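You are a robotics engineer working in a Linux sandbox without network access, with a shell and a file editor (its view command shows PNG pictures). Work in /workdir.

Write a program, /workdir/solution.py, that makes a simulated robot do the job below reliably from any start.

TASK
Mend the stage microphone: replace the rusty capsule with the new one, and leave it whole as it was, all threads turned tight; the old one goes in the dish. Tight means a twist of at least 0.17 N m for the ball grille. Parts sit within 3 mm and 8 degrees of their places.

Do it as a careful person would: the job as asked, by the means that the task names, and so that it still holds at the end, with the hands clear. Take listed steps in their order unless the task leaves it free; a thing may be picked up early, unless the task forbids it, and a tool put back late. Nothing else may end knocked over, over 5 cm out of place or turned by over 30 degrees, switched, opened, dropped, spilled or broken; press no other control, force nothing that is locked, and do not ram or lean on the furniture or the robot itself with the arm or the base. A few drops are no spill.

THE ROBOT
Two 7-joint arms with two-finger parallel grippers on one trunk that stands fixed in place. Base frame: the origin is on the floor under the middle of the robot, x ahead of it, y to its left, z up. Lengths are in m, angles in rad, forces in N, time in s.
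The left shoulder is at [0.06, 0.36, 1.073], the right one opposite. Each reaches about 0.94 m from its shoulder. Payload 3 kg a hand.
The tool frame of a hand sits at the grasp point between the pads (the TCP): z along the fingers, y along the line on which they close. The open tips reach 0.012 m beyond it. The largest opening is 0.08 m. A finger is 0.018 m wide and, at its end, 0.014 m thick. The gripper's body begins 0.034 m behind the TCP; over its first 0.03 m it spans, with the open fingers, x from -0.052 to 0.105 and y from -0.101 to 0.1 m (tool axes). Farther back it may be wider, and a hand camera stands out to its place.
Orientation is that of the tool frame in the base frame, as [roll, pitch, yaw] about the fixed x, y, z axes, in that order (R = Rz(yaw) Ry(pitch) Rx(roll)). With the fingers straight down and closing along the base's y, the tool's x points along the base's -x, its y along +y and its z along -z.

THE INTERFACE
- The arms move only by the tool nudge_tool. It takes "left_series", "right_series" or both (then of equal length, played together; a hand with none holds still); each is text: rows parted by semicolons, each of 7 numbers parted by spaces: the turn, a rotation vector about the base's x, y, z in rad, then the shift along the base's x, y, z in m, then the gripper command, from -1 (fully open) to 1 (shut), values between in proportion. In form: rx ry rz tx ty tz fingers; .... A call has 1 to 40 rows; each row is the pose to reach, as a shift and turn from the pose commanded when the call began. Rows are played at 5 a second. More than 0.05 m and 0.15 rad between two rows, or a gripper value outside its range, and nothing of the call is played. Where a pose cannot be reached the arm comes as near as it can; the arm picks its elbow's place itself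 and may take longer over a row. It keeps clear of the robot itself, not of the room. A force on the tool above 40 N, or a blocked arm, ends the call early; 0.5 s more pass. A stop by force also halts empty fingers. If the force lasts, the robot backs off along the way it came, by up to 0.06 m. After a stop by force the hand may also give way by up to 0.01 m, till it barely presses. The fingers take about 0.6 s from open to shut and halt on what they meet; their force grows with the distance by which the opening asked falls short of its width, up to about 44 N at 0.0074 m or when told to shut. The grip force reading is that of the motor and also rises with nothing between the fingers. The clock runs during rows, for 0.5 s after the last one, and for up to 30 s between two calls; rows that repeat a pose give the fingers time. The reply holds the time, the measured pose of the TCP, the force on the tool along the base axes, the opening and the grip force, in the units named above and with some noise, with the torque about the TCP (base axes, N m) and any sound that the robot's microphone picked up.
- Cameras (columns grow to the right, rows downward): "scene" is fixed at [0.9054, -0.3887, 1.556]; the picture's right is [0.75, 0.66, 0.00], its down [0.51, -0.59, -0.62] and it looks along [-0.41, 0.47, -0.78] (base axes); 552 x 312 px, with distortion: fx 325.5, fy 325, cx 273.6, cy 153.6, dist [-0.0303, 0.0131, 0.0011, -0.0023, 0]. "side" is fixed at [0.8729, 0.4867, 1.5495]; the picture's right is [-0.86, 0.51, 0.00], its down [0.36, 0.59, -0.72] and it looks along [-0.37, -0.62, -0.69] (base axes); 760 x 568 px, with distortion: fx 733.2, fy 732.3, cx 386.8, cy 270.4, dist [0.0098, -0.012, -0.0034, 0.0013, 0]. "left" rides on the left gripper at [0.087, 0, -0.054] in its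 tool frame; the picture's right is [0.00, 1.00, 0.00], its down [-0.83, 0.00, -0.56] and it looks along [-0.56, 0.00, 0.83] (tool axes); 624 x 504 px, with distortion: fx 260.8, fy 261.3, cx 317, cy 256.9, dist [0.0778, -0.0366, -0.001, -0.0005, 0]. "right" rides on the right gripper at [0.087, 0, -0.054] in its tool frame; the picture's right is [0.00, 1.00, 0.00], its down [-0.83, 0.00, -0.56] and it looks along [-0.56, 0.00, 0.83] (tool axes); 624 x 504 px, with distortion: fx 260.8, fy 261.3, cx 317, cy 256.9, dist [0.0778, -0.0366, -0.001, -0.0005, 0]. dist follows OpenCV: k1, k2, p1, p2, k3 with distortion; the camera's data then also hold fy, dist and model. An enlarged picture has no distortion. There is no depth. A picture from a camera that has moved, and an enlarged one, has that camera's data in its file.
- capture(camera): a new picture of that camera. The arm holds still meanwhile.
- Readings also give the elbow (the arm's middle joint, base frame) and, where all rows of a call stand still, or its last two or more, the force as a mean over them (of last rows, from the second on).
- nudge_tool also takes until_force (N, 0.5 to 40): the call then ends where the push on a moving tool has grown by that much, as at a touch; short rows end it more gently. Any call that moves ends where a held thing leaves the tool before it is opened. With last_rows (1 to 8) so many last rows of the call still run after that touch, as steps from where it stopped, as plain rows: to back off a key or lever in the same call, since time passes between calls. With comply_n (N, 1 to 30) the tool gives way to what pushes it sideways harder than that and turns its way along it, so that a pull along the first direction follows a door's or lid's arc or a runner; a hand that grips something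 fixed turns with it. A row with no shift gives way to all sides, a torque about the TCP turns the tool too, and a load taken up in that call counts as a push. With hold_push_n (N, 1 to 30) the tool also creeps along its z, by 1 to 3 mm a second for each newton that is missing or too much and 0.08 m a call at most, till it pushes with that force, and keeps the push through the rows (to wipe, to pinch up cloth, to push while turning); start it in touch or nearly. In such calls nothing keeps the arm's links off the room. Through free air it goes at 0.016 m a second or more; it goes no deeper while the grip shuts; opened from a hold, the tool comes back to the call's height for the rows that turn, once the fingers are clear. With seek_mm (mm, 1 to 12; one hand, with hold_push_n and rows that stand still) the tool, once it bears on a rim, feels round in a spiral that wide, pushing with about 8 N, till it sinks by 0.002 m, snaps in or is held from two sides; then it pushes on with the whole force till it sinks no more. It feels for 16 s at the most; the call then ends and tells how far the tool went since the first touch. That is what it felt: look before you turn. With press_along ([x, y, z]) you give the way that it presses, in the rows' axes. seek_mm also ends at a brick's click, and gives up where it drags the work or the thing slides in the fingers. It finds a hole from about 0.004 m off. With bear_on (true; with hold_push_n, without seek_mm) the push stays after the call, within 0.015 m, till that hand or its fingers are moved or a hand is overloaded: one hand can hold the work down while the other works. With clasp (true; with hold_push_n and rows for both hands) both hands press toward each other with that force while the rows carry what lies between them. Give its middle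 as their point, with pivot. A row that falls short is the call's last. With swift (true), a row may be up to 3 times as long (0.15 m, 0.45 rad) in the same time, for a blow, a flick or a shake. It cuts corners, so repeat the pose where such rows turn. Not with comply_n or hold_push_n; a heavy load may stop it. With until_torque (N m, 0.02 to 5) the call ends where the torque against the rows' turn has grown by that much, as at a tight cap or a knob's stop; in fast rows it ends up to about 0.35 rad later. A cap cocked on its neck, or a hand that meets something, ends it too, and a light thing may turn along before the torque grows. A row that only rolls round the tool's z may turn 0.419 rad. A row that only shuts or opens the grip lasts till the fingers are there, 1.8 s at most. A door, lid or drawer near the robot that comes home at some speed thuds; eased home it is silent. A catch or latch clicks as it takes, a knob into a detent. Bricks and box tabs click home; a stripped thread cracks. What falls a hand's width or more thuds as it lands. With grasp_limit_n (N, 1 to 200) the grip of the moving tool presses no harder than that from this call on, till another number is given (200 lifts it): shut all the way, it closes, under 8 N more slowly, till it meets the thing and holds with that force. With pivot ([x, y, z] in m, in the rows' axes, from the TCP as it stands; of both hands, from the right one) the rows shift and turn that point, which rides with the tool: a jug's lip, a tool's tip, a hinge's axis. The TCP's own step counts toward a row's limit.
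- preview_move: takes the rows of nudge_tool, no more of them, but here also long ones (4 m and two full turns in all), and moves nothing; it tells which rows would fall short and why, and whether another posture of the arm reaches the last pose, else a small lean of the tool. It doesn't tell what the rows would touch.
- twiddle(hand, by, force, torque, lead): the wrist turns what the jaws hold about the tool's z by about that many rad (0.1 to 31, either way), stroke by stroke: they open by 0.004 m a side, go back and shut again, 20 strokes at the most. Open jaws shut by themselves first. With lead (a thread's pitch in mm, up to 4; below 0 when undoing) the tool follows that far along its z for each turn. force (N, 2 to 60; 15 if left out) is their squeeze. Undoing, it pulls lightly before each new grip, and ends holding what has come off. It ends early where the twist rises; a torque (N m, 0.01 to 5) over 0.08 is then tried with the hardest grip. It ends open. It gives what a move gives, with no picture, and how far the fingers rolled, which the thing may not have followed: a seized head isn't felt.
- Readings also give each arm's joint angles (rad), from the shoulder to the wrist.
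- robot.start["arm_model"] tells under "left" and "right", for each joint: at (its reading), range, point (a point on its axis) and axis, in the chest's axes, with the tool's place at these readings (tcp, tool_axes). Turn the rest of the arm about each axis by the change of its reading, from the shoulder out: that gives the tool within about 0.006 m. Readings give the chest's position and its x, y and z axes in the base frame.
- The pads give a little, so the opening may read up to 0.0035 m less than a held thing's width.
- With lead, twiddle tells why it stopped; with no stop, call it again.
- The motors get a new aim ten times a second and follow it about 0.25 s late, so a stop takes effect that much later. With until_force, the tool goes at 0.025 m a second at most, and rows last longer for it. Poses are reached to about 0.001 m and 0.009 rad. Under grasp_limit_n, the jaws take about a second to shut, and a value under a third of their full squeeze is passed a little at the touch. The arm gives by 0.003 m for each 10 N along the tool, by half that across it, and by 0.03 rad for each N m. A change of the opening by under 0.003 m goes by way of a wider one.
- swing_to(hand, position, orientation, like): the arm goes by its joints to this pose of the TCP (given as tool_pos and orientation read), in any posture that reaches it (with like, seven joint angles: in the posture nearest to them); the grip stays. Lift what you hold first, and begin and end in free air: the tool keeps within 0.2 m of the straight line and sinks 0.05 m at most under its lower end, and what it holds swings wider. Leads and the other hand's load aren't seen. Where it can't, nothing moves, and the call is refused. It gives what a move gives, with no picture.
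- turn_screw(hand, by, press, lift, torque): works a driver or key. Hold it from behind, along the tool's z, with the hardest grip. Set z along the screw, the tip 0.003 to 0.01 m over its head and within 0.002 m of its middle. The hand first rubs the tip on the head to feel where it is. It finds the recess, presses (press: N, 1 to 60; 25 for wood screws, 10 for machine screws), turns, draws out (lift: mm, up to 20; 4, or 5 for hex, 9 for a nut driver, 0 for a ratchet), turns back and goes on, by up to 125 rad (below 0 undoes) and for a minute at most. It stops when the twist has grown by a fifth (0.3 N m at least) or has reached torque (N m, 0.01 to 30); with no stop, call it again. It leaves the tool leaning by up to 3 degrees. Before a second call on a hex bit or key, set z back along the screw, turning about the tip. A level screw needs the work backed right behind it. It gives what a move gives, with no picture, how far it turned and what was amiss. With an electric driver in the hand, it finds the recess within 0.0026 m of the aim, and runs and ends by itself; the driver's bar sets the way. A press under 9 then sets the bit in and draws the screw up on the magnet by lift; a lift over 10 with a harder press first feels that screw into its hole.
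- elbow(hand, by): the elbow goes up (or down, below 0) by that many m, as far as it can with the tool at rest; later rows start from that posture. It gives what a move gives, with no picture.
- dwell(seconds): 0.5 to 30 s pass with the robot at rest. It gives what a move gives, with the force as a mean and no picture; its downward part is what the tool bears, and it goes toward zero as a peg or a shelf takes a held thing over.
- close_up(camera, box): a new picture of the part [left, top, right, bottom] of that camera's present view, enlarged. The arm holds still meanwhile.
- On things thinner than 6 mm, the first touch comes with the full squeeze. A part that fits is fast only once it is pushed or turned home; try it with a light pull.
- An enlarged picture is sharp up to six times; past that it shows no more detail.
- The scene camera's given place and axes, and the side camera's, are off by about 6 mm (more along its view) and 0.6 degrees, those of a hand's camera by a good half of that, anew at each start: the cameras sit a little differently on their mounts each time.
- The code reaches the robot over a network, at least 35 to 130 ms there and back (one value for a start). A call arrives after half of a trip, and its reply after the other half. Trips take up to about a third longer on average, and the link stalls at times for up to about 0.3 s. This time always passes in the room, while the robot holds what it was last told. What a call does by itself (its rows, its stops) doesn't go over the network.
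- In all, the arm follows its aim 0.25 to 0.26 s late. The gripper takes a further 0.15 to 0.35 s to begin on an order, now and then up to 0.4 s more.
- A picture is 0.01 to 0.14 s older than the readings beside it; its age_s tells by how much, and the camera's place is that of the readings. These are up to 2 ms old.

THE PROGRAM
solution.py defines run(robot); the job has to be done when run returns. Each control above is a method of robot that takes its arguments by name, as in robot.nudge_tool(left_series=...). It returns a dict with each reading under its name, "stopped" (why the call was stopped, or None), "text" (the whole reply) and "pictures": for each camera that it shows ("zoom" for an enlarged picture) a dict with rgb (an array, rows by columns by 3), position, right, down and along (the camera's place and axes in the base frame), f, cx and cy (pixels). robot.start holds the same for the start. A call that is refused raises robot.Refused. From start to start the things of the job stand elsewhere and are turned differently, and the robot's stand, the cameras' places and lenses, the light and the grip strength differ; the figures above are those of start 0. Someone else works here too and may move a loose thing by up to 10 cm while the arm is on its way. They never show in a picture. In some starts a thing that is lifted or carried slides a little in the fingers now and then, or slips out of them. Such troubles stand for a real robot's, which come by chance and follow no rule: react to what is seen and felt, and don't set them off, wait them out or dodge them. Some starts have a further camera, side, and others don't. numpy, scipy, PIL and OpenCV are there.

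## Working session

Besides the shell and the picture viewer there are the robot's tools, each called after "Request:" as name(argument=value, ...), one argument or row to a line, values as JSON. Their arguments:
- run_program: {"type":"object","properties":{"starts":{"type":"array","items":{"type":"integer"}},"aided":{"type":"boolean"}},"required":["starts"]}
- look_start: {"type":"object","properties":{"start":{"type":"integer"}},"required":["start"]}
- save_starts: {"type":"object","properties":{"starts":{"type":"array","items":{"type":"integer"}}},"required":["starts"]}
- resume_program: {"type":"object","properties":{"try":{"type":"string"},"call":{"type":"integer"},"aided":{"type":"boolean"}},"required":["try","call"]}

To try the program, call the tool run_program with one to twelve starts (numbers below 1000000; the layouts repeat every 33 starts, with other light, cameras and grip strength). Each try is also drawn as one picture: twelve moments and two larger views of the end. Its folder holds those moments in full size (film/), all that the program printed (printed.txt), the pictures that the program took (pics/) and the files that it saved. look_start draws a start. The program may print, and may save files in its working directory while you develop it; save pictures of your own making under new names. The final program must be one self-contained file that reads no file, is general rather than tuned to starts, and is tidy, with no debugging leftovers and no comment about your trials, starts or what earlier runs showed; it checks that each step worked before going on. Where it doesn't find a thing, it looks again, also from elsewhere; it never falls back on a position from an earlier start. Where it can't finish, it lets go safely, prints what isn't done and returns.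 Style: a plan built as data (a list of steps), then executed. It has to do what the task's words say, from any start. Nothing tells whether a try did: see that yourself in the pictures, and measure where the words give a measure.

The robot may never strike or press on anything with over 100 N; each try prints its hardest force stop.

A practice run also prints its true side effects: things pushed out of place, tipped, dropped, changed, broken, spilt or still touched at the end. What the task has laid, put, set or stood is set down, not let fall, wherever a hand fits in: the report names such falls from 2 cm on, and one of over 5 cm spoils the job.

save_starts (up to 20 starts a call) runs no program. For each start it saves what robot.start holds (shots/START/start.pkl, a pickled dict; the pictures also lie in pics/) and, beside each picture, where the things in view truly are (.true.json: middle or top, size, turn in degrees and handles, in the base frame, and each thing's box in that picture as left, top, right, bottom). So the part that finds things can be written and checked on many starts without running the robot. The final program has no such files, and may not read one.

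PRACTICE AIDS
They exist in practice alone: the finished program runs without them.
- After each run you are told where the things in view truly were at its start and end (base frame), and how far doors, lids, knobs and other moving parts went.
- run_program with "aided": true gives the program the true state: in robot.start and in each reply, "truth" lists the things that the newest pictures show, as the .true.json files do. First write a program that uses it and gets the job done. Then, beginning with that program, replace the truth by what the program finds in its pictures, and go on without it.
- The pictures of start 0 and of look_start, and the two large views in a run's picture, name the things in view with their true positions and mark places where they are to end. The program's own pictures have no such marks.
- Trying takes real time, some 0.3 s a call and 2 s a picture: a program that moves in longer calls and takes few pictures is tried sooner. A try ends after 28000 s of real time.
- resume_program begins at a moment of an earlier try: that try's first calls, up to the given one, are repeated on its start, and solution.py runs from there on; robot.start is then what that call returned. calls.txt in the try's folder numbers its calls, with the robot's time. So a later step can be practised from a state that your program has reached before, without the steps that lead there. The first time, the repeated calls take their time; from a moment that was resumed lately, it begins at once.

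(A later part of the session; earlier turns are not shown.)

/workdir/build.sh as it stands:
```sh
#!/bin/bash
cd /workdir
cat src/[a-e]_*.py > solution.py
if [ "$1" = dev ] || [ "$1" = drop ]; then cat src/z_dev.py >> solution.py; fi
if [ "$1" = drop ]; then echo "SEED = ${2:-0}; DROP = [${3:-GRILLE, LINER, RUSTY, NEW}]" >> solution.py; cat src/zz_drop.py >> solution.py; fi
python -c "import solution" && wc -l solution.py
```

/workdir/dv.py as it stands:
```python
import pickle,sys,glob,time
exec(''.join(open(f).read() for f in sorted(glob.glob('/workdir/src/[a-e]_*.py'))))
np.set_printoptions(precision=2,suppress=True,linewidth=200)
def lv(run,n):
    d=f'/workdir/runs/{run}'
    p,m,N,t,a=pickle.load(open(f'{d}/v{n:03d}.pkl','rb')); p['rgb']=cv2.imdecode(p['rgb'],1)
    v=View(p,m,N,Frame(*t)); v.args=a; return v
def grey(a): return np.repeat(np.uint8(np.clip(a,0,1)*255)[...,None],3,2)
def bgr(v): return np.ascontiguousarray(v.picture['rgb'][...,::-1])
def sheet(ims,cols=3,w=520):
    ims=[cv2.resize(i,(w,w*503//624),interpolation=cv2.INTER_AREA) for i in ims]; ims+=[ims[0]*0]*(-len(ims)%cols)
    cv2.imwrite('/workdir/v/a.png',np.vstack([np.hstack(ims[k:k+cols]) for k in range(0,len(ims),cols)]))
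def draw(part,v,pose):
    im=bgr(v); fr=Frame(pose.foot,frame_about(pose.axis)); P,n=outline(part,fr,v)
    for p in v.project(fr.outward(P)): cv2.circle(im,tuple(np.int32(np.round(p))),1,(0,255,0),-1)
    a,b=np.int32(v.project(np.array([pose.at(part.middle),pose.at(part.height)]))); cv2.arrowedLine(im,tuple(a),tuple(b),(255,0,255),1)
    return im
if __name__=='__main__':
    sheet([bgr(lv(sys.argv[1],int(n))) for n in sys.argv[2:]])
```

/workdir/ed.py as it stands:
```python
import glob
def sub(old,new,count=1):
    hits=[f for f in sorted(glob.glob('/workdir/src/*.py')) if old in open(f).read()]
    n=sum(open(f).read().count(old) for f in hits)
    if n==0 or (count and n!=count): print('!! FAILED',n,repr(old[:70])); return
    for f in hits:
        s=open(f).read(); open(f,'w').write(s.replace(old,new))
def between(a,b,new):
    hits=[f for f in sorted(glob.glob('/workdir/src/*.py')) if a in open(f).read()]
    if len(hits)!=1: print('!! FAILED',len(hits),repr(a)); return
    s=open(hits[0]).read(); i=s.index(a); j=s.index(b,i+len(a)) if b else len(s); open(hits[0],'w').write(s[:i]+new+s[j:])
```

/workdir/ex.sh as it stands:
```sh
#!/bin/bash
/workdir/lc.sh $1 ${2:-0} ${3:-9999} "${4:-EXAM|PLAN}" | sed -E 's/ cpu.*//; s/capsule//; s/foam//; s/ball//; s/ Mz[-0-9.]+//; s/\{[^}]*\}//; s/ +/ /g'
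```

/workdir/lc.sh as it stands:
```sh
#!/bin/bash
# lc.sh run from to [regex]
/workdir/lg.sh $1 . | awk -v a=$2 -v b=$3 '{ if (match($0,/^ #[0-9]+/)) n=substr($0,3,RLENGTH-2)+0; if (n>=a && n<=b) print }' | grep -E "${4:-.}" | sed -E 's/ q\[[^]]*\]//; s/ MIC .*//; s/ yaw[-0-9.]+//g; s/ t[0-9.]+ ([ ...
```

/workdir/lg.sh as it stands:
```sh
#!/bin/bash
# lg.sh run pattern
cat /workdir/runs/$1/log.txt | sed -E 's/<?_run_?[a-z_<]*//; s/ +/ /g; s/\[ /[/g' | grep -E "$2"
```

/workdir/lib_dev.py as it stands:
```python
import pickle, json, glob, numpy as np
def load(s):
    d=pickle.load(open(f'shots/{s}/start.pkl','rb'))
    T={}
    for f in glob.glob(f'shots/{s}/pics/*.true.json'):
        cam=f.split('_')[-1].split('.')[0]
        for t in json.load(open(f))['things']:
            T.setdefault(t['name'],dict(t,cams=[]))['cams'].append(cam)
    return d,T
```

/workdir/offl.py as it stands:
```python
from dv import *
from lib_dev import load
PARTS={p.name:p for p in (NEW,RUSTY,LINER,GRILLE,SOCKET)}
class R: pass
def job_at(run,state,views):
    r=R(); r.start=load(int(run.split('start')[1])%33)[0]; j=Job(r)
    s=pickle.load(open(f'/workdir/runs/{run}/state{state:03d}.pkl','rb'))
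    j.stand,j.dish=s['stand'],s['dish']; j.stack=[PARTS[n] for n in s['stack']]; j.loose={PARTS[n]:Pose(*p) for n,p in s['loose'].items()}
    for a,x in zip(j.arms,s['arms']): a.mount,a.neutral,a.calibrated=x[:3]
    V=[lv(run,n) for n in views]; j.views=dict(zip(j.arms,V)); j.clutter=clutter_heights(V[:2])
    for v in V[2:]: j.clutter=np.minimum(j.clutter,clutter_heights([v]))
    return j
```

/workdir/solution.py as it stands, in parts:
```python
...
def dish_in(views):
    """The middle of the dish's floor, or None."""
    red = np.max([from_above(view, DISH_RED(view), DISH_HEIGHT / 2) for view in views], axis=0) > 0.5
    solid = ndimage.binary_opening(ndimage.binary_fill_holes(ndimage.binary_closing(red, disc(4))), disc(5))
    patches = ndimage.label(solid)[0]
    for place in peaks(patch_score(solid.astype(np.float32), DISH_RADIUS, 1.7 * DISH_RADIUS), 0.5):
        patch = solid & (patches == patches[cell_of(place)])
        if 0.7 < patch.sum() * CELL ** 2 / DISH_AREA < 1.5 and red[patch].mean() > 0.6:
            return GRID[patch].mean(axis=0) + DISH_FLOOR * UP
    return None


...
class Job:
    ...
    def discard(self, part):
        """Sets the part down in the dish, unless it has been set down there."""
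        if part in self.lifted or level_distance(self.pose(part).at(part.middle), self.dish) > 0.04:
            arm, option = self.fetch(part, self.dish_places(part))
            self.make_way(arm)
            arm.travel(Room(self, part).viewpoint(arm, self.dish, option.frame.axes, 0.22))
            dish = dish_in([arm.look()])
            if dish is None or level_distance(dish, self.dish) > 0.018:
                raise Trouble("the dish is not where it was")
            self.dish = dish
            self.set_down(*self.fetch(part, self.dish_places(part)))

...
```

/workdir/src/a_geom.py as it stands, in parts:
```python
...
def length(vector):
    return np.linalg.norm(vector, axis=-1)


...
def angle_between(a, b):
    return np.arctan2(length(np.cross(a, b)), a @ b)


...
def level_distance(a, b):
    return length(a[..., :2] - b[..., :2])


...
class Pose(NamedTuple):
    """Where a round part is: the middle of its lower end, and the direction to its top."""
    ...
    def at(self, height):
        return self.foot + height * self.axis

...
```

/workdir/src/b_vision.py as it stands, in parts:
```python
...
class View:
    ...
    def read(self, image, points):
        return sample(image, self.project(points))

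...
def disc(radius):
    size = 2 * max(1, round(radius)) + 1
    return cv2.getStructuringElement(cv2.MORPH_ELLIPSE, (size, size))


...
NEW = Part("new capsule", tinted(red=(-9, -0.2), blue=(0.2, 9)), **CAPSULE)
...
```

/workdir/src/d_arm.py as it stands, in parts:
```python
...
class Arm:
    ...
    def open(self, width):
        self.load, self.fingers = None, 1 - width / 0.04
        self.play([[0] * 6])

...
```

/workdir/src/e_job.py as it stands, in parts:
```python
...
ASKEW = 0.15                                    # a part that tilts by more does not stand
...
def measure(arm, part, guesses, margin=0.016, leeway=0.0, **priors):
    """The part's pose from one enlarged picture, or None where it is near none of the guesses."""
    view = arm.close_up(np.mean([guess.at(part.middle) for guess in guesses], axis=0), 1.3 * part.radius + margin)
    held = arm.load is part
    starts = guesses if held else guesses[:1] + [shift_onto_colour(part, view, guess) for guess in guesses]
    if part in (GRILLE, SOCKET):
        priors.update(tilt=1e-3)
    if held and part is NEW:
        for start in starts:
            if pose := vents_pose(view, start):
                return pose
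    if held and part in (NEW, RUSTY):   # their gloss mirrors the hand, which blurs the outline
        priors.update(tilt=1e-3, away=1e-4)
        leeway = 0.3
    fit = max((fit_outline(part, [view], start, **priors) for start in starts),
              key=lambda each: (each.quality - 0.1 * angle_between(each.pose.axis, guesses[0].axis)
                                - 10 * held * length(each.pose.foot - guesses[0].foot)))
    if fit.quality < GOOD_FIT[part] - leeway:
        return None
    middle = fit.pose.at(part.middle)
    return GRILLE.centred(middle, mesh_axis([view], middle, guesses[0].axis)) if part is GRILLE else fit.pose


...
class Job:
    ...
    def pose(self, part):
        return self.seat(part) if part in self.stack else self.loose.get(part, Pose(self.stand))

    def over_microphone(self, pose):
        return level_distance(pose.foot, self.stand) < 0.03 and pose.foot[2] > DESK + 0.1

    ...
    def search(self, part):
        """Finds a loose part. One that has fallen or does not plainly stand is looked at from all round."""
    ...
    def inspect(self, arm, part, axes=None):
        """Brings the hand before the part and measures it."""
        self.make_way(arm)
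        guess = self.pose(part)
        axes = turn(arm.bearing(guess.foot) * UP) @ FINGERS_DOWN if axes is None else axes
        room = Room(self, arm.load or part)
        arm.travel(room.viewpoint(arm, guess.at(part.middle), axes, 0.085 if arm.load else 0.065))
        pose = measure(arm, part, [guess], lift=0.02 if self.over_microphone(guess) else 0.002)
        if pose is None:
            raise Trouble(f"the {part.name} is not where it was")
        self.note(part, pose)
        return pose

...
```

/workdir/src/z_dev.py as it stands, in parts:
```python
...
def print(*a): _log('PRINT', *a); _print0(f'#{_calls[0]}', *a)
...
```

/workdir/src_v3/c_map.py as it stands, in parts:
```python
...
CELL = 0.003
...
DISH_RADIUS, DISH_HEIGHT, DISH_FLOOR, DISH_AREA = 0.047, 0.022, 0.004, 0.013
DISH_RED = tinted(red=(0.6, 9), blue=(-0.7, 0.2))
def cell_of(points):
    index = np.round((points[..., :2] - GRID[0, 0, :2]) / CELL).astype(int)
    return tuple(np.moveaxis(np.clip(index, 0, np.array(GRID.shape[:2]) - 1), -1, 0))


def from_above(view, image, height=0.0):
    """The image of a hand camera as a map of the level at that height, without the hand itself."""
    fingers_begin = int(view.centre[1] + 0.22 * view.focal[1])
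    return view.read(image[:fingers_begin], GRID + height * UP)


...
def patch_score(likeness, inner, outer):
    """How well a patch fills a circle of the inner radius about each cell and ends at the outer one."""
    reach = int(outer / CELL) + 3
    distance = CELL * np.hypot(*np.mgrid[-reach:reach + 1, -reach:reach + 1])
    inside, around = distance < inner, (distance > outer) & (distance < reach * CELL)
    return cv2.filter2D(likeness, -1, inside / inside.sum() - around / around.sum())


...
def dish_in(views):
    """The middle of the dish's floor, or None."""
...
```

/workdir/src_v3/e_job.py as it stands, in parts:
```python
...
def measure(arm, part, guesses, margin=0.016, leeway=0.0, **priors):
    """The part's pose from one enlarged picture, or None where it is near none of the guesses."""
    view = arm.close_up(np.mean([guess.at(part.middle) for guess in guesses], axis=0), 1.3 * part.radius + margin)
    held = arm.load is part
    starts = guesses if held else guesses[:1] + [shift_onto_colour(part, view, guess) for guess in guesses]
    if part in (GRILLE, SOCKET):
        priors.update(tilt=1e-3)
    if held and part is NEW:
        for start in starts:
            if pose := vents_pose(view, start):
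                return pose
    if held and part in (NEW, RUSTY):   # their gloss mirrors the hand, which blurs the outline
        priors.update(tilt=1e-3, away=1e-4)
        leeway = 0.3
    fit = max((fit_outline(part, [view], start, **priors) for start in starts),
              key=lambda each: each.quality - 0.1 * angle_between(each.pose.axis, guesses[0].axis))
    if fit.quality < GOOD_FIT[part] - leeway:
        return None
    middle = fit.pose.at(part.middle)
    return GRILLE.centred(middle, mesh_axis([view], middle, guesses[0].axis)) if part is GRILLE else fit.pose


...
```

Request:
run_program(
  starts=[13,22,25],
  aided=true,
)

```text
start 13: the program ran to its end; ended at 651 s after 336 calls; force stops 0; side effects: none; picture: runs/040_start13/film.png
truly, at the start (base frame, m): stage microphone handle middle [0.747, 0.21, 0.82], turned -113.0 degrees; new capsule middle [0.826, 0.036, 0.766], turned -122.0 degrees; ball grille middle [0.747, 0.21, 0.907], turned -113.0 degrees; scrap top [0.79, -0.095, 0.754], turned -90.0 degrees
truly, at the end (base frame, m): stage microphone handle middle [0.747, 0.21, 0.82], turned -112.0 degrees; new capsule middle [0.747, 0.21, 0.897], turned 115.0 degrees; ball grille middle [0.747, 0.21, 0.907], turned 144.0 degrees; rusty capsule middle [0.774, -0.086, 0.77], turned -143.0 degrees; scrap top [0.79, -0.095, 0.754], turned -90.0 degrees
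truly, parts that move: charger switch turns from -12 (shut) to 12 (open) degrees: -12 at the start, -12 to -12 on the way, -12 at the end; second spring contact slides from 0 (shut) to 4 (open) mm: -0 at the start, -0 to -0 on the way, -0 at the end; first spring contact slides from 0 (shut) to 4 (open) mm: -0 at the start, -0 to -0 on the way, -0 at the end; dock switch turns from -12 (shut) to 12 (open) degrees: -12 at the start, -12 to -12 on the way, -12 at the end; top drawer unit drawer slides from 0 (shut) to 405 (open) mm: 0 at the start, 0 to 0 on the way, 0 at the end
#109 While trying to set the liner aside: TEST DROP of the foam liner.
#165 While trying to plug the new capsule in: TEST DROP of the new capsule.
#331 The ball grille was tightened with 0.35 N m.
#336 The microphone is mended, and the rusty capsule is in the dish.

start 22: the program ran to its end; ended at 680 s after 357 calls; force stops 0; side effects: none; picture: runs/040_start22/film.png
truly, at the start (base frame, m): stage microphone handle middle [0.82, 0.279, 0.82], turned -104.0 degrees; new capsule middle [0.774, 0.168, 0.766], turned 5.0 degrees; ball grille middle [0.82, 0.279, 0.907], turned -104.0 degrees; scrap top [0.79, 0.005, 0.754], turned -90.0 degrees; dish middle [0.79, 0.005, 0.761], turned -90.0 degrees
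truly, at the end (base frame, m): stage microphone handle middle [0.821, 0.276, 0.82], turned -109.0 degrees; new capsule middle [0.821, 0.276, 0.897], turned -64.0 degrees; ball grille middle [0.821, 0.276, 0.907], turned -9.0 degrees; rusty capsule middle [0.792, 0.003, 0.77], turned -148.0 degrees; scrap top [0.79, 0.005, 0.754], turned -90.0 degrees
truly, parts that move: charger switch turns from -12 (shut) to 12 (open) degrees: -12 at the start, -12 to -12 on the way, -12 at the end; second spring contact slides from 0 (shut) to 4 (open) mm: -0 at the start, -0 to -0 on the way, -0 at the end; first spring contact slides from 0 (shut) to 4 (open) mm: -0 at the start, -0 to -0 on the way, -0 at the end; top drawer unit drawer slides from 0 (shut) to 405 (open) mm: 0 at the start, 0 to 0 on the way, 0 at the end; copy button slides from 0 (shut) to 2 (open) mm: -0 at the start, -0 to -0 on the way, -0 at the end
#90 While trying to set the liner aside: TEST DROP of the foam liner.
#149 While trying to plug the new capsule in: TEST DROP of the new capsule.
#178 While trying to plug the new capsule in: the new capsule has slipped out of the fingers.
#352 The ball grille was tightened with 0.51 N m.
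#357 The microphone is mended, and the rusty capsule is in the dish.

start 25: the program ran to its end; ended at 696 s after 366 calls; force stops 0; side effects: none; picture: runs/040_start25/film.png
truly, at the start (base frame, m): stage microphone handle middle [0.809, 0.13, 0.82], turned -93.0 degrees; new capsule middle [0.768, -0.06, 0.766], turned 76.0 degrees; ball grille middle [0.809, 0.13, 0.907], turned -93.0 degrees; scrap top [0.79, -0.145, 0.754], turned -90.0 degrees
truly, at the end (base frame, m): stage microphone handle middle [0.81, 0.129, 0.82], turned -98.0 degrees; new capsule middle [0.81, 0.129, 0.897], turned -152.0 degrees; ball grille middle [0.81, 0.129, 0.907], turned 63.0 degrees; rusty capsule middle [0.783, -0.139, 0.766], turned 55.0 degrees; scrap top [0.791, -0.146, 0.754], turned -90.0 degrees
truly, parts that move: charger switch turns from -12 (shut) to 12 (open) degrees: -12 at the start, -12 to -12 on the way, -12 at the end; second spring contact slides from 0 (shut) to 4 (open) mm: -0 at the start, -0 to -0 on the way, -0 at the end; first spring contact slides from 0 (shut) to 4 (open) mm: -0 at the start, -0 to -0 on the way, -0 at the end; top drawer unit drawer slides from 0 (shut) to 405 (open) mm: 0 at the start, 0 to 0 on the way, 0 at the end
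#100 While trying to set the liner aside: TEST DROP of the foam liner.
#160 While trying to plug the new capsule in: TEST DROP of the new capsule.
#335 The ball grille was tightened with 0.34 N m.
#366 The microphone is mended, and the rusty capsule is in the dish.
```

```bash
cd /workdir && cat > e_.py <<'EOF'
from ed import *
sub('''key=lambda each: (each.quality - 0.1 * angle_between(each.pose.axis, guesses[0].axis)
                                - 10 * held * length(each.pose.foot - guesses[0].foot)))''','''key=lambda each: each.quality - 0.1 * angle_between(each.pose.axis, guesses[0].axis))''')
EOF
python e_.py; cat > t_a.py <<'EOF'
from offl import *
import re
class A: load=None
rows=[]
for f in sorted(glob.glob('runs/0[234]*/log.txt')):
    run=f[5:-8]; L=open(f).read().split('\n'); first=None
    for i,l in enumerate(L):
        if m:=re.search(r'view (\d+) \w+ close_up',l): n=int(m[1]); at=i
        if 'MEASURE inspect<pick' in l and 'new capsule' in l:
            if 'None' in l: break
            g=np.array(re.search(r'guess \[(.*?)\]',L[at+1])[1].split(),float)/1e3
            t=np.array(re.search(r'TRUE \[(.*?)\]',l)[1].split(),float)/1e3
            a=A(); v=lv(run,n); a.close_up=lambda *x:v
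            e=[(lambda p: np.full(3,99) if p is None else (p.at(NEW.height/2)-t)*1e3)(measure(a,NEW,[Pose(g)],lift=k)) for k in (.02,.002)]
            rows.append([g[2]*1e3-750,*e[0],*e[1]]); break
R_=np.array(rows); print(len(R_)); print('rms',np.sqrt((R_**2).mean(0))); print('max',np.abs(R_).max(0))
EOF
python t_a.py
```

```text
37
rms [2.63 0.69 0.66 0.36 0.77 0.68 0.93]
max [7.27 1.56 1.33 0.95 2.3  1.73 4.98]
```

```bash
cd /workdir && cat > e_.py <<'EOF'
from ed import *
sub("lift=0.02 if self.over_microphone(guess) else 0.002)","lift=0.002 if guess.tilt > ASKEW else 0.02)")
EOF
python e_.py; awk 'length>120{print FILENAME": "FNR": "length}' src/[a-e]_*.py; ./build.sh dev; rm -rf src_v3; cp -r src src_v3
```

```text
1491 solution.py
```

Request:
run_program(
  starts=[112,113,114,115,116,117,118,119,120,121,122,123],
  aided=true,
)

```text
start 112: the program ran to its end; ended at 415 s after 224 calls; force stops 0; side effects: none; picture: runs/041_start112/film.png
truly, at the start (base frame, m): stage microphone handle middle [0.747, 0.21, 0.82], turned -113.0 degrees; new capsule middle [0.826, 0.036, 0.766], turned -122.0 degrees; ball grille middle [0.747, 0.21, 0.907], turned -113.0 degrees; scrap top [0.79, -0.095, 0.754], turned -90.0 degrees; dish middle [0.79, -0.095, 0.761], turned -90.0 degrees
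truly, at the end (base frame, m): stage microphone handle middle [0.747, 0.21, 0.82], turned -113.0 degrees; new capsule middle [0.747, 0.21, 0.897], turned -123.0 degrees; ball grille middle [0.747, 0.21, 0.907], turned 53.0 degrees; rusty capsule middle [0.774, -0.085, 0.77], turned -143.0 degrees; scrap top [0.79, -0.095, 0.754], turned -90.0 degrees
truly, parts that move: charger switch turns from -12 (shut) to 12 (open) degrees: -12 at the start, -12 to -12 on the way, -12 at the end; second spring contact slides from 0 (shut) to 4 (open) mm: -0 at the start, -0 to -0 on the way, -0 at the end; first spring contact slides from 0 (shut) to 4 (open) mm: -0 at the start, -0 to -0 on the way, -0 at the end; dock switch turns from -12 (shut) to 12 (open) degrees: -12 at the start, -12 to -12 on the way, -12 at the end; top drawer unit drawer slides from 0 (shut) to 405 (open) mm: 0 at the start, 0 to 0 on the way, 0 at the end
#105 While trying to put the rusty capsule in the dish: the dish is not where it was.
#219 The ball grille was tightened with 0.37 N m.
#224 The microphone is mended, and the rusty capsule is in the dish.

start 113: the program ran to its end; ended at 404 s after 212 calls; force stops 0; side effects: none; picture: runs/041_start113/film.png
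truly, at the start (base frame, m): stage microphone handle middle [0.764, 0.127, 0.82], turned -100.0 degrees; new capsule middle [0.824, -0.01, 0.766], turned -57.0 degrees; ball grille middle [0.764, 0.127, 0.907], turned -100.0 degrees; scrap top [0.79, -0.095, 0.754], turned -90.0 degrees
truly, at the end (base frame, m): stage microphone handle middle [0.764, 0.128, 0.82], turned -99.0 degrees; new capsule middle [0.764, 0.128, 0.897], turned -41.0 degrees; ball grille middle [0.764, 0.128, 0.907], turned -22.0 degrees; rusty capsule middle [0.776, -0.088, 0.77], turned -131.0 degrees; scrap top [0.79, -0.095, 0.754], turned -90.0 degrees
truly, parts that move: charger switch turns from -12 (shut) to 12 (open) degrees: -12 at the start, -12 to -12 on the way, -12 at the end; second spring contact slides from 0 (shut) to 4 (open) mm: -0 at the start, -0 to -0 on the way, -0 at the end; first spring contact slides from 0 (shut) to 4 (open) mm: -0 at the start, -0 to -0 on the way, -0 at the end; top drawer unit drawer slides from 0 (shut) to 405 (open) mm: 0 at the start, 0 to 0 on the way, 0 at the end
#207 The ball grille was tightened with 0.34 N m.
#212 The microphone is mended, and the rusty capsule is in the dish.

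start 114: the program ran to its end; ended at 395 s after 211 calls; force stops 0; side effects: none; picture: runs/041_start114/film.png
truly, at the start (base frame, m): stage microphone handle middle [0.708, 0.126, 0.82], turned -108.0 degrees; new capsule middle [0.661, 0.015, 0.766], turned 162.0 degrees; ball grille middle [0.708, 0.126, 0.907], turned -108.0 degrees; scrap top [0.69, -0.145, 0.754], turned -90.0 degrees; dish middle [0.69, -0.145, 0.761], turned -90.0 degrees; drive middle [0.868, 0.39, 0.808], turned -90.0 degrees; marker middle [0.808, 0.298, 0.757], turned -86.0 degrees; charger switch middle [0.857, 0.236, 0.78], turned to -12.0 degrees (shut -12.0, open 12.0); tin lid middle [0.85, -0.04, 0.778], turned -90.0 degrees; guitar pick middle [0.819, -0.119, 0.751], turned -90.0 degrees; drive middle [0.91, 0.39, 0.808], turned -90.0 degrees
truly, at the end (base frame, m): stage microphone handle middle [0.708, 0.126, 0.82], turned -109.0 degrees; new capsule middle [0.708, 0.126, 0.897], turned -157.0 degrees; ball grille middle [0.708, 0.126, 0.907], turned -41.0 degrees; rusty capsule middle [0.695, -0.149, 0.77], turned -137.0 degrees; scrap top [0.69, -0.145, 0.754], turned -90.0 degrees
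truly, parts that move: charger switch turns from -12 (shut) to 12 (open) degrees: -12 at the start, -12 to -12 on the way, -12 at the end; second spring contact slides from 0 (shut) to 4 (open) mm: -0 at the start, -0 to -0 on the way, -0 at the end; first spring contact slides from 0 (shut) to 4 (open) mm: -0 at the start, -0 to -0 on the way, -0 at the end; copy button slides from 0 (shut) to 2 (open) mm: -0 at the start, -0 to -0 on the way, -0 at the end; dock switch turns from -12 (shut) to 12 (open) degrees: -12 at the start, -12 to -12 on the way, -12 at the end
#205 The ball grille was tightened with 0.46 N m.
#211 The microphone is mended, and the rusty capsule is in the dish.

start 115: the program ran to its end; ended at 425 s after 227 calls; force stops 0; side effects: none; picture: runs/041_start115/film.png
truly, at the start (base frame, m): stage microphone handle middle [0.734, 0.209, 0.82], turned -113.0 degrees; new capsule middle [0.818, 0.092, 0.766], turned 129.0 degrees; ball grille middle [0.734, 0.209, 0.907], turned -113.0 degrees; scrap top [0.79, -0.095, 0.754], turned -90.0 degrees
truly, at the end (base frame, m): stage microphone handle middle [0.736, 0.208, 0.82], turned -114.0 degrees; new capsule middle [0.736, 0.208, 0.897], turned 128.0 degrees; ball grille middle [0.736, 0.208, 0.907], turned -47.0 degrees; rusty capsule middle [0.774, -0.085, 0.77], turned -139.0 degrees; scrap top [0.79, -0.095, 0.754], turned -90.0 degrees
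truly, parts that move: charger switch turns from -12 (shut) to 12 (open) degrees: -12 at the start, -12 to -12 on the way, -12 at the end; second spring contact slides from 0 (shut) to 4 (open) mm: -0 at the start, -0 to -0 on the way, -0 at the end; first spring contact slides from 0 (shut) to 4 (open) mm: -0 at the start, -0 to -0 on the way, -0 at the end; top drawer unit drawer slides from 0 (shut) to 405 (open) mm: 0 at the start, 0 to 0 on the way, 0 at the end
#121 While trying to plug the new capsule in: the new capsule is sliding out of the fingers.
#221 The ball grille was tightened with 0.57 N m.
#227 The microphone is mended, and the rusty capsule is in the dish.

start 116: the program ran to its end; ended at 405 s after 215 calls; force stops 0; side effects: none; picture: runs/041_start116/film.png
truly, at the start (base frame, m): stage microphone handle middle [0.786, 0.258, 0.82], turned -129.0 degrees; new capsule middle [0.744, 0.139, 0.766], turned -153.0 degrees; ball grille middle [0.786, 0.258, 0.907], turned -129.0 degrees; scrap top [0.771, -0.025, 0.754], turned 148.0 degrees
truly, at the end (base frame, m): stage microphone handle middle [0.786, 0.259, 0.82], turned -131.0 degrees; new capsule middle [0.786, 0.259, 0.897], turned 160.0 degrees; ball grille middle [0.786, 0.259, 0.907], turned -54.0 degrees; rusty capsule middle [0.773, -0.026, 0.77], turned -159.0 degrees; scrap top [0.771, -0.025, 0.754], turned 148.0 degrees
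truly, parts that move: charger switch turns from -12 (shut) to 12 (open) degrees: -12 at the start, -12 to -12 on the way, -12 at the end; second spring contact slides from 0 (shut) to 4 (open) mm: -0 at the start, -0 to -0 on the way, -0 at the end; first spring contact slides from 0 (shut) to 4 (open) mm: -0 at the start, -0 to -0 on the way, -0 at the end; top drawer unit drawer slides from 0 (shut) to 405 (open) mm: 0 at the start, 0 to 0 on the way, 0 at the end
#211 The ball grille was tightened with 0.50 N m.
#215 The microphone is mended, and the rusty capsule is in the dish.

start 117: the program ran to its end; ended at 402 s after 225 calls; force stops 0; side effects: none; picture: runs/041_start117/film.png
truly, at the start (base frame, m): stage microphone handle middle [0.688, 0.1, 0.82], turned -71.0 degrees; new capsule middle [0.706, -0.02, 0.766], turned -7.0 degrees; ball grille middle [0.688, 0.1, 0.907], turned -71.0 degrees; scrap top [0.69, -0.145, 0.754], turned -90.0 degrees; dish middle [0.69, -0.145, 0.761], turned -90.0 degrees; guitar pick middle [0.819, -0.119, 0.751], turned -90.0 degrees; tin lid middle [0.85, -0.04, 0.778], turned -90.0 degrees; guitar pick middle [0.863, -0.165, 0.751], turned -40.0 degrees; pick tin middle [0.85, -0.04, 0.765], turned -90.0 degrees; guitar pick middle [0.909, -0.122, 0.751], turned 10.0 degrees
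truly, at the end (base frame, m): stage microphone handle middle [0.687, 0.1, 0.82], turned -71.0 degrees; new capsule middle [0.688, 0.1, 0.897], turned -5.0 degrees; ball grille middle [0.687, 0.1, 0.907], turned 2.0 degrees; rusty capsule middle [0.694, -0.148, 0.77], turned -100.0 degrees; scrap top [0.69, -0.145, 0.754], turned -90.0 degrees
truly, parts that move: charger switch turns from -12 (shut) to 12 (open) degrees: -12 at the start, -12 to -12 on the way, -12 at the end; second spring contact slides from 0 (shut) to 4 (open) mm: -0 at the start, -0 to -0 on the way, -0 at the end; first spring contact slides from 0 (shut) to 4 (open) mm: -0 at the start, -0 to -0 on the way, -0 at the end; copy button slides from 0 (shut) to 2 (open) mm: -0 at the start, -0 to -0 on the way, -0 at the end; top drawer unit drawer slides from 0 (shut) to 405 (open) mm: 0 at the start, 0 to 0 on the way, 0 at the end; dock switch turns from -12 (shut) to 12 (open) degrees: -12 at the start, -12 to -12 on the way, -12 at the end
#219 The ball grille was tightened with 0.34 N m.
#225 The microphone is mended, and the rusty capsule is in the dish.

start 118: the program ran to its end; ended at 394 s after 207 calls; force stops 0; side effects: none; picture: runs/041_start118/film.png
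truly, at the start (base frame, m): stage microphone handle middle [0.713, 0.236, 0.82], turned -149.0 degrees; new capsule middle [0.717, 0.12, 0.766], turned -48.0 degrees; ball grille middle [0.713, 0.236, 0.907], turned -149.0 degrees; scrap top [0.74, 0.005, 0.754], turned -90.0 degrees; dish middle [0.74, 0.005, 0.761], turned -90.0 degrees
truly, at the end (base frame, m): stage microphone handle middle [0.712, 0.236, 0.82], turned -148.0 degrees; new capsule middle [0.712, 0.236, 0.897], turned -98.0 degrees; ball grille middle [0.712, 0.236, 0.907], turned -59.0 degrees; rusty capsule middle [0.743, 0.002, 0.77], turned -167.0 degrees; scrap top [0.74, 0.005, 0.754], turned -90.0 degrees
truly, parts that move: charger switch turns from -12 (shut) to 12 (open) degrees: -12 at the start, -12 to -12 on the way, -12 at the end; second spring contact slides from 0 (shut) to 4 (open) mm: -0 at the start, -0 to -0 on the way, -0 at the end; first spring contact slides from 0 (shut) to 4 (open) mm: -0 at the start, -0 to -0 on the way, -0 at the end; top drawer unit drawer slides from 0 (shut) to 405 (open) mm: 0 at the start, 0 to 0 on the way, 0 at the end
#202 The ball grille was tightened with 0.47 N m.
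#207 The microphone is mended, and the rusty capsule is in the dish.

start 119: the program ran to its end; ended at 419 s after 227 calls; force stops 0; side effects: none; picture: runs/041_start119/film.png
truly, at the start (base frame, m): stage microphone handle middle [0.663, 0.261, 0.82], turned -73.0 degrees; new capsule middle [0.811, 0.203, 0.766], turned -8.0 degrees; ball grille middle [0.663, 0.261, 0.907], turned -73.0 degrees; scrap top [0.62, 0.079, 0.754], turned -171.0 degrees
truly, at the end (base frame, m): stage microphone handle middle [0.663, 0.261, 0.82], turned -74.0 degrees; new capsule middle [0.663, 0.261, 0.897], turned 7.0 degrees; ball grille middle [0.663, 0.261, 0.907], turned 27.0 degrees; rusty capsule middle [0.62, 0.077, 0.77], turned -60.0 degrees; scrap top [0.62, 0.079, 0.754], turned -171.0 degrees
truly, parts that move: charger switch turns from -12 (shut) to 12 (open) degrees: -12 at the start, -12 to -12 on the way, -12 at the end; second spring contact slides from 0 (shut) to 4 (open) mm: -0 at the start, -0 to -0 on the way, -0 at the end; first spring contact slides from 0 (shut) to 4 (open) mm: -0 at the start, -0 to -0 on the way, -0 at the end; top drawer unit drawer slides from 0 (shut) to 405 (open) mm: 0 at the start, 0 to 0 on the way, 0 at the end
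#122 While trying to plug the new capsule in: the new capsule is sliding out of the fingers.
#222 The ball grille was tightened with 0.49 N m.
#227 The microphone is mended, and the rusty capsule is in the dish.

start 120: the program ran to its end; ended at 398 s after 208 calls; force stops 0; side effects: none; picture: runs/041_start120/film.png
truly, at the start (base frame, m): stage microphone handle middle [0.789, 0.182, 0.82], turned -143.0 degrees; new capsule middle [0.714, -0.083, 0.766], turned -107.0 degrees; ball grille middle [0.789, 0.182, 0.907], turned -143.0 degrees; scrap top [0.861, -0.008, 0.754], turned 37.0 degrees
truly, at the end (base frame, m): stage microphone handle middle [0.788, 0.182, 0.82], turned -144.0 degrees; new capsule middle [0.788, 0.182, 0.897], turned -94.0 degrees; ball grille middle [0.788, 0.182, 0.907], turned -61.0 degrees; rusty capsule middle [0.845, -0.001, 0.77], turned -112.0 degrees; scrap top [0.861, -0.008, 0.754], turned 37.0 degrees
truly, parts that move: charger switch turns from -12 (shut) to 12 (open) degrees: -12 at the start, -12 to -12 on the way, -12 at the end; second spring contact slides from 0 (shut) to 4 (open) mm: -0 at the start, -0 to -0 on the way, -0 at the end; first spring contact slides from 0 (shut) to 4 (open) mm: -0 at the start, -0 to -0 on the way, -0 at the end; top drawer unit drawer slides from 0 (shut) to 405 (open) mm: 0 at the start, 0 to 0 on the way, 0 at the end
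#204 The ball grille was tightened with 0.58 N m.
#208 The microphone is mended, and the rusty capsule is in the dish.

start 121: the program ran to its end; ended at 399 s after 213 calls; force stops 0; side effects: none; picture: runs/041_start121/film.png
truly, at the start (base frame, m): stage microphone handle middle [0.82, 0.279, 0.82], turned -104.0 degrees; new capsule middle [0.774, 0.169, 0.766], turned 5.0 degrees; ball grille middle [0.82, 0.279, 0.907], turned -104.0 degrees; scrap top [0.79, 0.005, 0.754], turned -90.0 degrees
truly, at the end (base frame, m): stage microphone handle middle [0.82, 0.279, 0.82], turned -102.0 degrees; new capsule middle [0.819, 0.279, 0.897], turned -10.0 degrees; ball grille middle [0.82, 0.279, 0.907], turned -13.0 degrees; rusty capsule middle [0.794, 0.001, 0.77], turned -148.0 degrees; scrap top [0.79, 0.005, 0.754], turned -90.0 degrees
truly, parts that move: charger switch turns from -12 (shut) to 12 (open) degrees: -12 at the start, -12 to -12 on the way, -12 at the end; second spring contact slides from 0 (shut) to 4 (open) mm: -0 at the start, -0 to -0 on the way, -0 at the end; first spring contact slides from 0 (shut) to 4 (open) mm: -0 at the start, -0 to -0 on the way, -0 at the end; top drawer unit drawer slides from 0 (shut) to 405 (open) mm: 0 at the start, 0 to 0 on the way, 0 at the end
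#208 The ball grille was tightened with 0.41 N m.
#213 The microphone is mended, and the rusty capsule is in the dish.

start 122: the program ran to its end; ended at 426 s after 228 calls; force stops 0; side effects: none; picture: runs/041_start122/film.png
truly, at the start (base frame, m): stage microphone handle middle [0.771, 0.31, 0.82], turned -138.0 degrees; new capsule middle [0.851, 0.074, 0.766], turned 84.0 degrees; ball grille middle [0.771, 0.31, 0.907], turned -138.0 degrees; scrap top [0.7, 0.109, 0.754], turned 148.0 degrees; dish middle [0.7, 0.109, 0.761], turned 148.0 degrees
truly, at the end (base frame, m): stage microphone handle middle [0.771, 0.31, 0.82], turned -138.0 degrees; new capsule middle [0.771, 0.31, 0.897], turned 129.0 degrees; ball grille middle [0.771, 0.31, 0.907], turned -62.0 degrees; rusty capsule middle [0.702, 0.107, 0.77], turned -155.0 degrees; scrap top [0.7, 0.109, 0.754], turned 148.0 degrees
truly, parts that move: charger switch turns from -12 (shut) to 12 (open) degrees: -12 at the start, -12 to -12 on the way, -12 at the end; second spring contact slides from 0 (shut) to 4 (open) mm: -0 at the start, -0 to -0 on the way, -0 at the end; first spring contact slides from 0 (shut) to 4 (open) mm: -0 at the start, -0 to -0 on the way, -0 at the end; top drawer unit drawer slides from 0 (shut) to 405 (open) mm: 0 at the start, 0 to 0 on the way, 0 at the end
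#223 The ball grille was tightened with 0.53 N m.
#228 The microphone is mended, and the rusty capsule is in the dish.

start 123: the program ran to its end; ended at 516 s after 274 calls; force stops 0; side effects: none; picture: runs/041_start123/film.png
truly, at the start (base frame, m): stage microphone handle middle [0.715, 0.233, 0.82], turned -120.0 degrees; new capsule middle [0.862, 0.283, 0.766], turned 111.0 degrees; ball grille middle [0.715, 0.233, 0.907], turned -120.0 degrees; scrap top [0.746, 0.031, 0.754], turned 61.0 degrees
truly, at the end (base frame, m): stage microphone handle middle [0.715, 0.234, 0.82], turned -121.0 degrees; new capsule middle [0.715, 0.234, 0.897], turned 127.0 degrees; ball grille middle [0.715, 0.234, 0.907], turned 42.0 degrees; rusty capsule middle [0.748, 0.029, 0.77], turned -127.0 degrees; scrap top [0.746, 0.031, 0.754], turned 61.0 degrees
truly, parts that move: charger switch turns from -12 (shut) to 12 (open) degrees: -12 at the start, -12 to -12 on the way, -12 at the end; second spring contact slides from 0 (shut) to 4 (open) mm: -0 at the start, -0 to -0 on the way, -0 at the end; first spring contact slides from 0 (shut) to 4 (open) mm: -0 at the start, -0 to -0 on the way, -0 at the end
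#71 While trying to set the grille aside: the ball grille has slipped out of the fingers.
#268 The ball grille was tightened with 0.59 N m.
#274 The microphone is mended, and the rusty capsule is in the dish.
```

```bash
cd /workdir && cat runs/0[34]*/log.txt | grep '>>' | sed -E 's/[-0-9.]+/N/g' | cut -c1-150 | sort | uniq -c | sort -rn | head -12; for r in 115 119; do ./ex.sh 041_start$r 110 122 'MEAS.*new' | cut -c1-150 | tail -2; done; ./lc.sh 041_start112 100 106 'view|travel' | cut -c1-80
```

```text
    520       >> nudge_tool stopped in row N (left hand): the force on the tool changed by as much as was asked; the commanded pose now lies on the row's line
     24       >> nudge_tool stopped in row N (left hand): the torque grew by the amount asked; the commanded pose is now the measured one
     21       >> nudge_tool heard: thud
      4       >> nudge_tool heard: thud | stopped in row N (left hand): the held thing left the tool; the commanded pose is now the measured one
      3       >> nudge_tool stopped in row N (right hand): the force on the tool changed by as much as was asked; the commanded pose now lies on the row's lin
      1       >> nudge_tool stopped in row N (left hand): the held thing left the tool; the commanded pose is now the measured one
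      1       >> nudge_tool heard: thud, thud, thud
      1       >> nudge_tool heard: thud, thud
 MEASURE inspect<pick<fetch<mount new [819.52 92.34 766.04] z749.7 tilt0.1 TRUE [818. 92. 766.] z0.75 tilt0
 MEASURE measure_load<has_slid<lift<pick<fetch<mount new [819.18 92.03 777.2 ] z760.9 tilt0.2 TRUE [819. 92. 778.] z0.761 tilt0
 MEASURE inspect<pick<fetch<mount new [810.65 203.15 766.42] z750.1 tilt0.9 TRUE [811. 203. 766.] z0.75 tilt0
 MEASURE measure_load<has_slid<lift<pick<fetch<mount new [809.6 204.12 775.07] z758.8 tilt0.3 TRUE [810. 204. 775.] z0.759 tilt0
 #103 view 27 left close_up
 #104 l travel<discard n17 p[741.3 -22.8 960.4] err[1.64 0.38 -0.71] F[-0.7 -0.3
 #105 view 28 left look
 #106 l travel<park<survey n12 p[740. -23.1 995.4] err[-0.07 -0.02 0.4 ] F[-0.8 
```

```bash
cd /workdir && cat > t_a.py <<'EOF'
from offl import *
import re
rows=[]
for f in sorted(glob.glob('runs/0[34]*/log.txt')):
    run=f[5:-8]; L=open(f).read().split('\n'); T=np.array(load(int(run.split('start')[1])%33)[1]['scrap']['top'])
    for a,b in zip(L,L[1:]):
        if 'travel<' in a and '<discard' in a and 'set_down' not in a and 'pick' not in a and (m:=re.search(r'view (\d+) \w+ look',b)):
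            v=lv(run,int(m[1])); q=dish_in([v]); q0=dish_in([lv(run,1),lv(run,2)])
            rows.append((run[9:],m[1],None if q is None else int(level_distance(q,T)*1e3),None if q0 is None else int(level_distance(q0,T)*1e3)))
print(*rows)
V=[lv('041_start112',n) for n in (1,2,28)]
sheet([bgr(v) for v in V]+[grey(DISH_RED(v)) for v in V[1:]],5,280)
EOF
python t_a.py | tr -d "' "
```

```text
(3,217,6,5)(7,188,5,6)(9,46,5,3)(9,51,5,3)(3,46,6,5)(101,54,12,2)(108,33,5,0)(100,51,2,None)(13,44,4,2)(17,48,3,7)(18,57,2,5)(22,46,5,4)(29,53,5,2)(13,45,3,2)(22,44,5,3)(25,45,4,1)(112,28,5,15)(112,31,4,15)(113,27,5,5)(114,27,4,4)(115,28,5,11)(116,28,2,7)(117,27,4,8)(118,27,4,5)(119,27,1,2)(120,28,5,7)(121,27,4,8)(122,28,2,4)(123,59,3,9)
```

View /workdir/v/a.png

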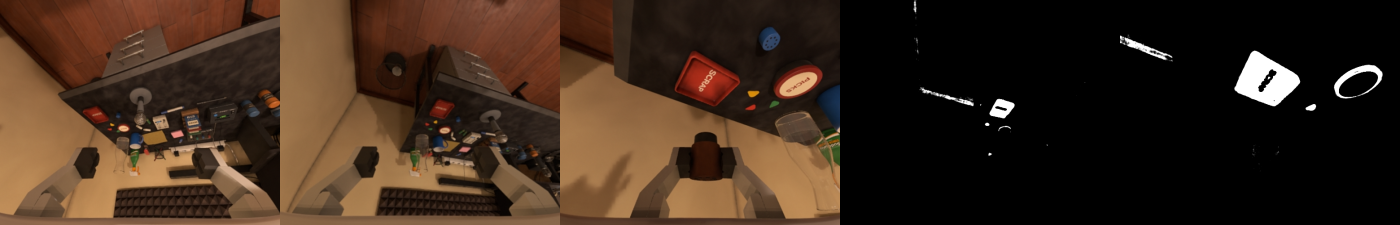

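```bash
cd /workdir && cat > t_a.py <<'EOF'
from offl import *
out=[]
for f in sorted(glob.glob('runs/0[234]*/v002.pkl')):
    run=f[5:-9]; V=[lv(run,1),lv(run,2)]; T=np.array(load(int(run.split('start')[1])%33)[1]['scrap']['top'])
    red = np.max([from_above(view, DISH_RED(view), DISH_HEIGHT / 2) for view in V], axis=0) > 0.5
    solid = ndimage.binary_opening(ndimage.binary_fill_holes(ndimage.binary_closing(red, disc(4))), disc(5))
    P=ndimage.label(solid)[0]; patch=solid&(P==P[cell_of(T)])
    sc=ndimage.maximum_filter(patch_score(solid.astype(np.float32), DISH_RADIUS, 1.7 * DISH_RADIUS),9)[cell_of(T)]
    out.append((run[9:],round(float(patch.sum()*CELL**2/DISH_AREA),2),round(float(red[patch].mean()),2) if patch.any() else 0,round(float(sc),2)))
    if run=='038_start100': sheet([bgr(v) for v in V]+[grey(DISH_RED(v)) for v in V]+[grey(red*.5+solid*.5)],5,280)
out=sorted(set(out),key=lambda o:o[1]); print(len(out),*out[:4],'...',*out[-5:])
EOF
python t_a.py
```

```text
56 ('20', 1.18, 0.95, 0.98) ('31', 1.22, 0.96, 0.99) ('28', 1.22, 0.97, 0.99) ('23', 1.22, 0.97, 1.0) ... ('21', 1.37, 0.94, 0.89) ('1', 1.39, 0.99, 0.8) ('1', 1.39, 0.99, 0.81) ('120', 1.4, 0.95, 0.83) ('100', 1.51, 0.98, 0.72)
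```

View /workdir/v/a.png

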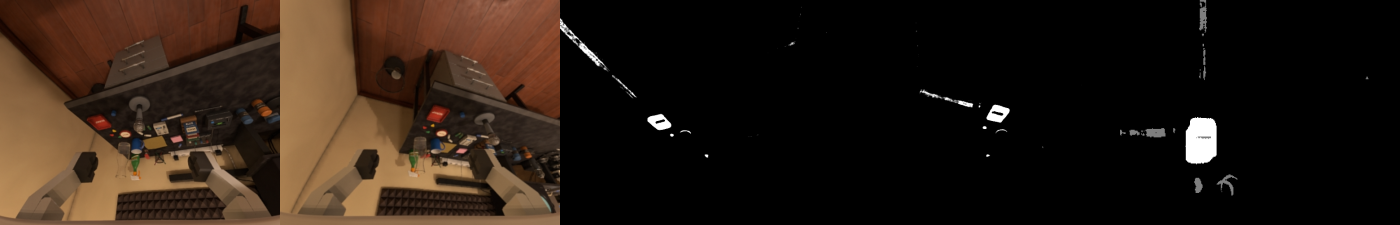

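```bash
cd /workdir && cat > e_.py <<'EOF'
from ed import *
sub("/ DISH_AREA < 1.5 and","/ DISH_AREA < 1.9 and")
sub("level_distance(dish, self.dish) > 0.018","level_distance(dish, self.dish) > 0.028")
EOF
python e_.py; ./build.sh; rm -rf src_v3; cp -r src src_v3; grep -nE "truth|pickle|open\(['\"]|TEST|DEV" solution.py; md5sum solution.py
```

```text
1412 solution.py
d23f58a10041ae28c269c167fd810abe  solution.py
```

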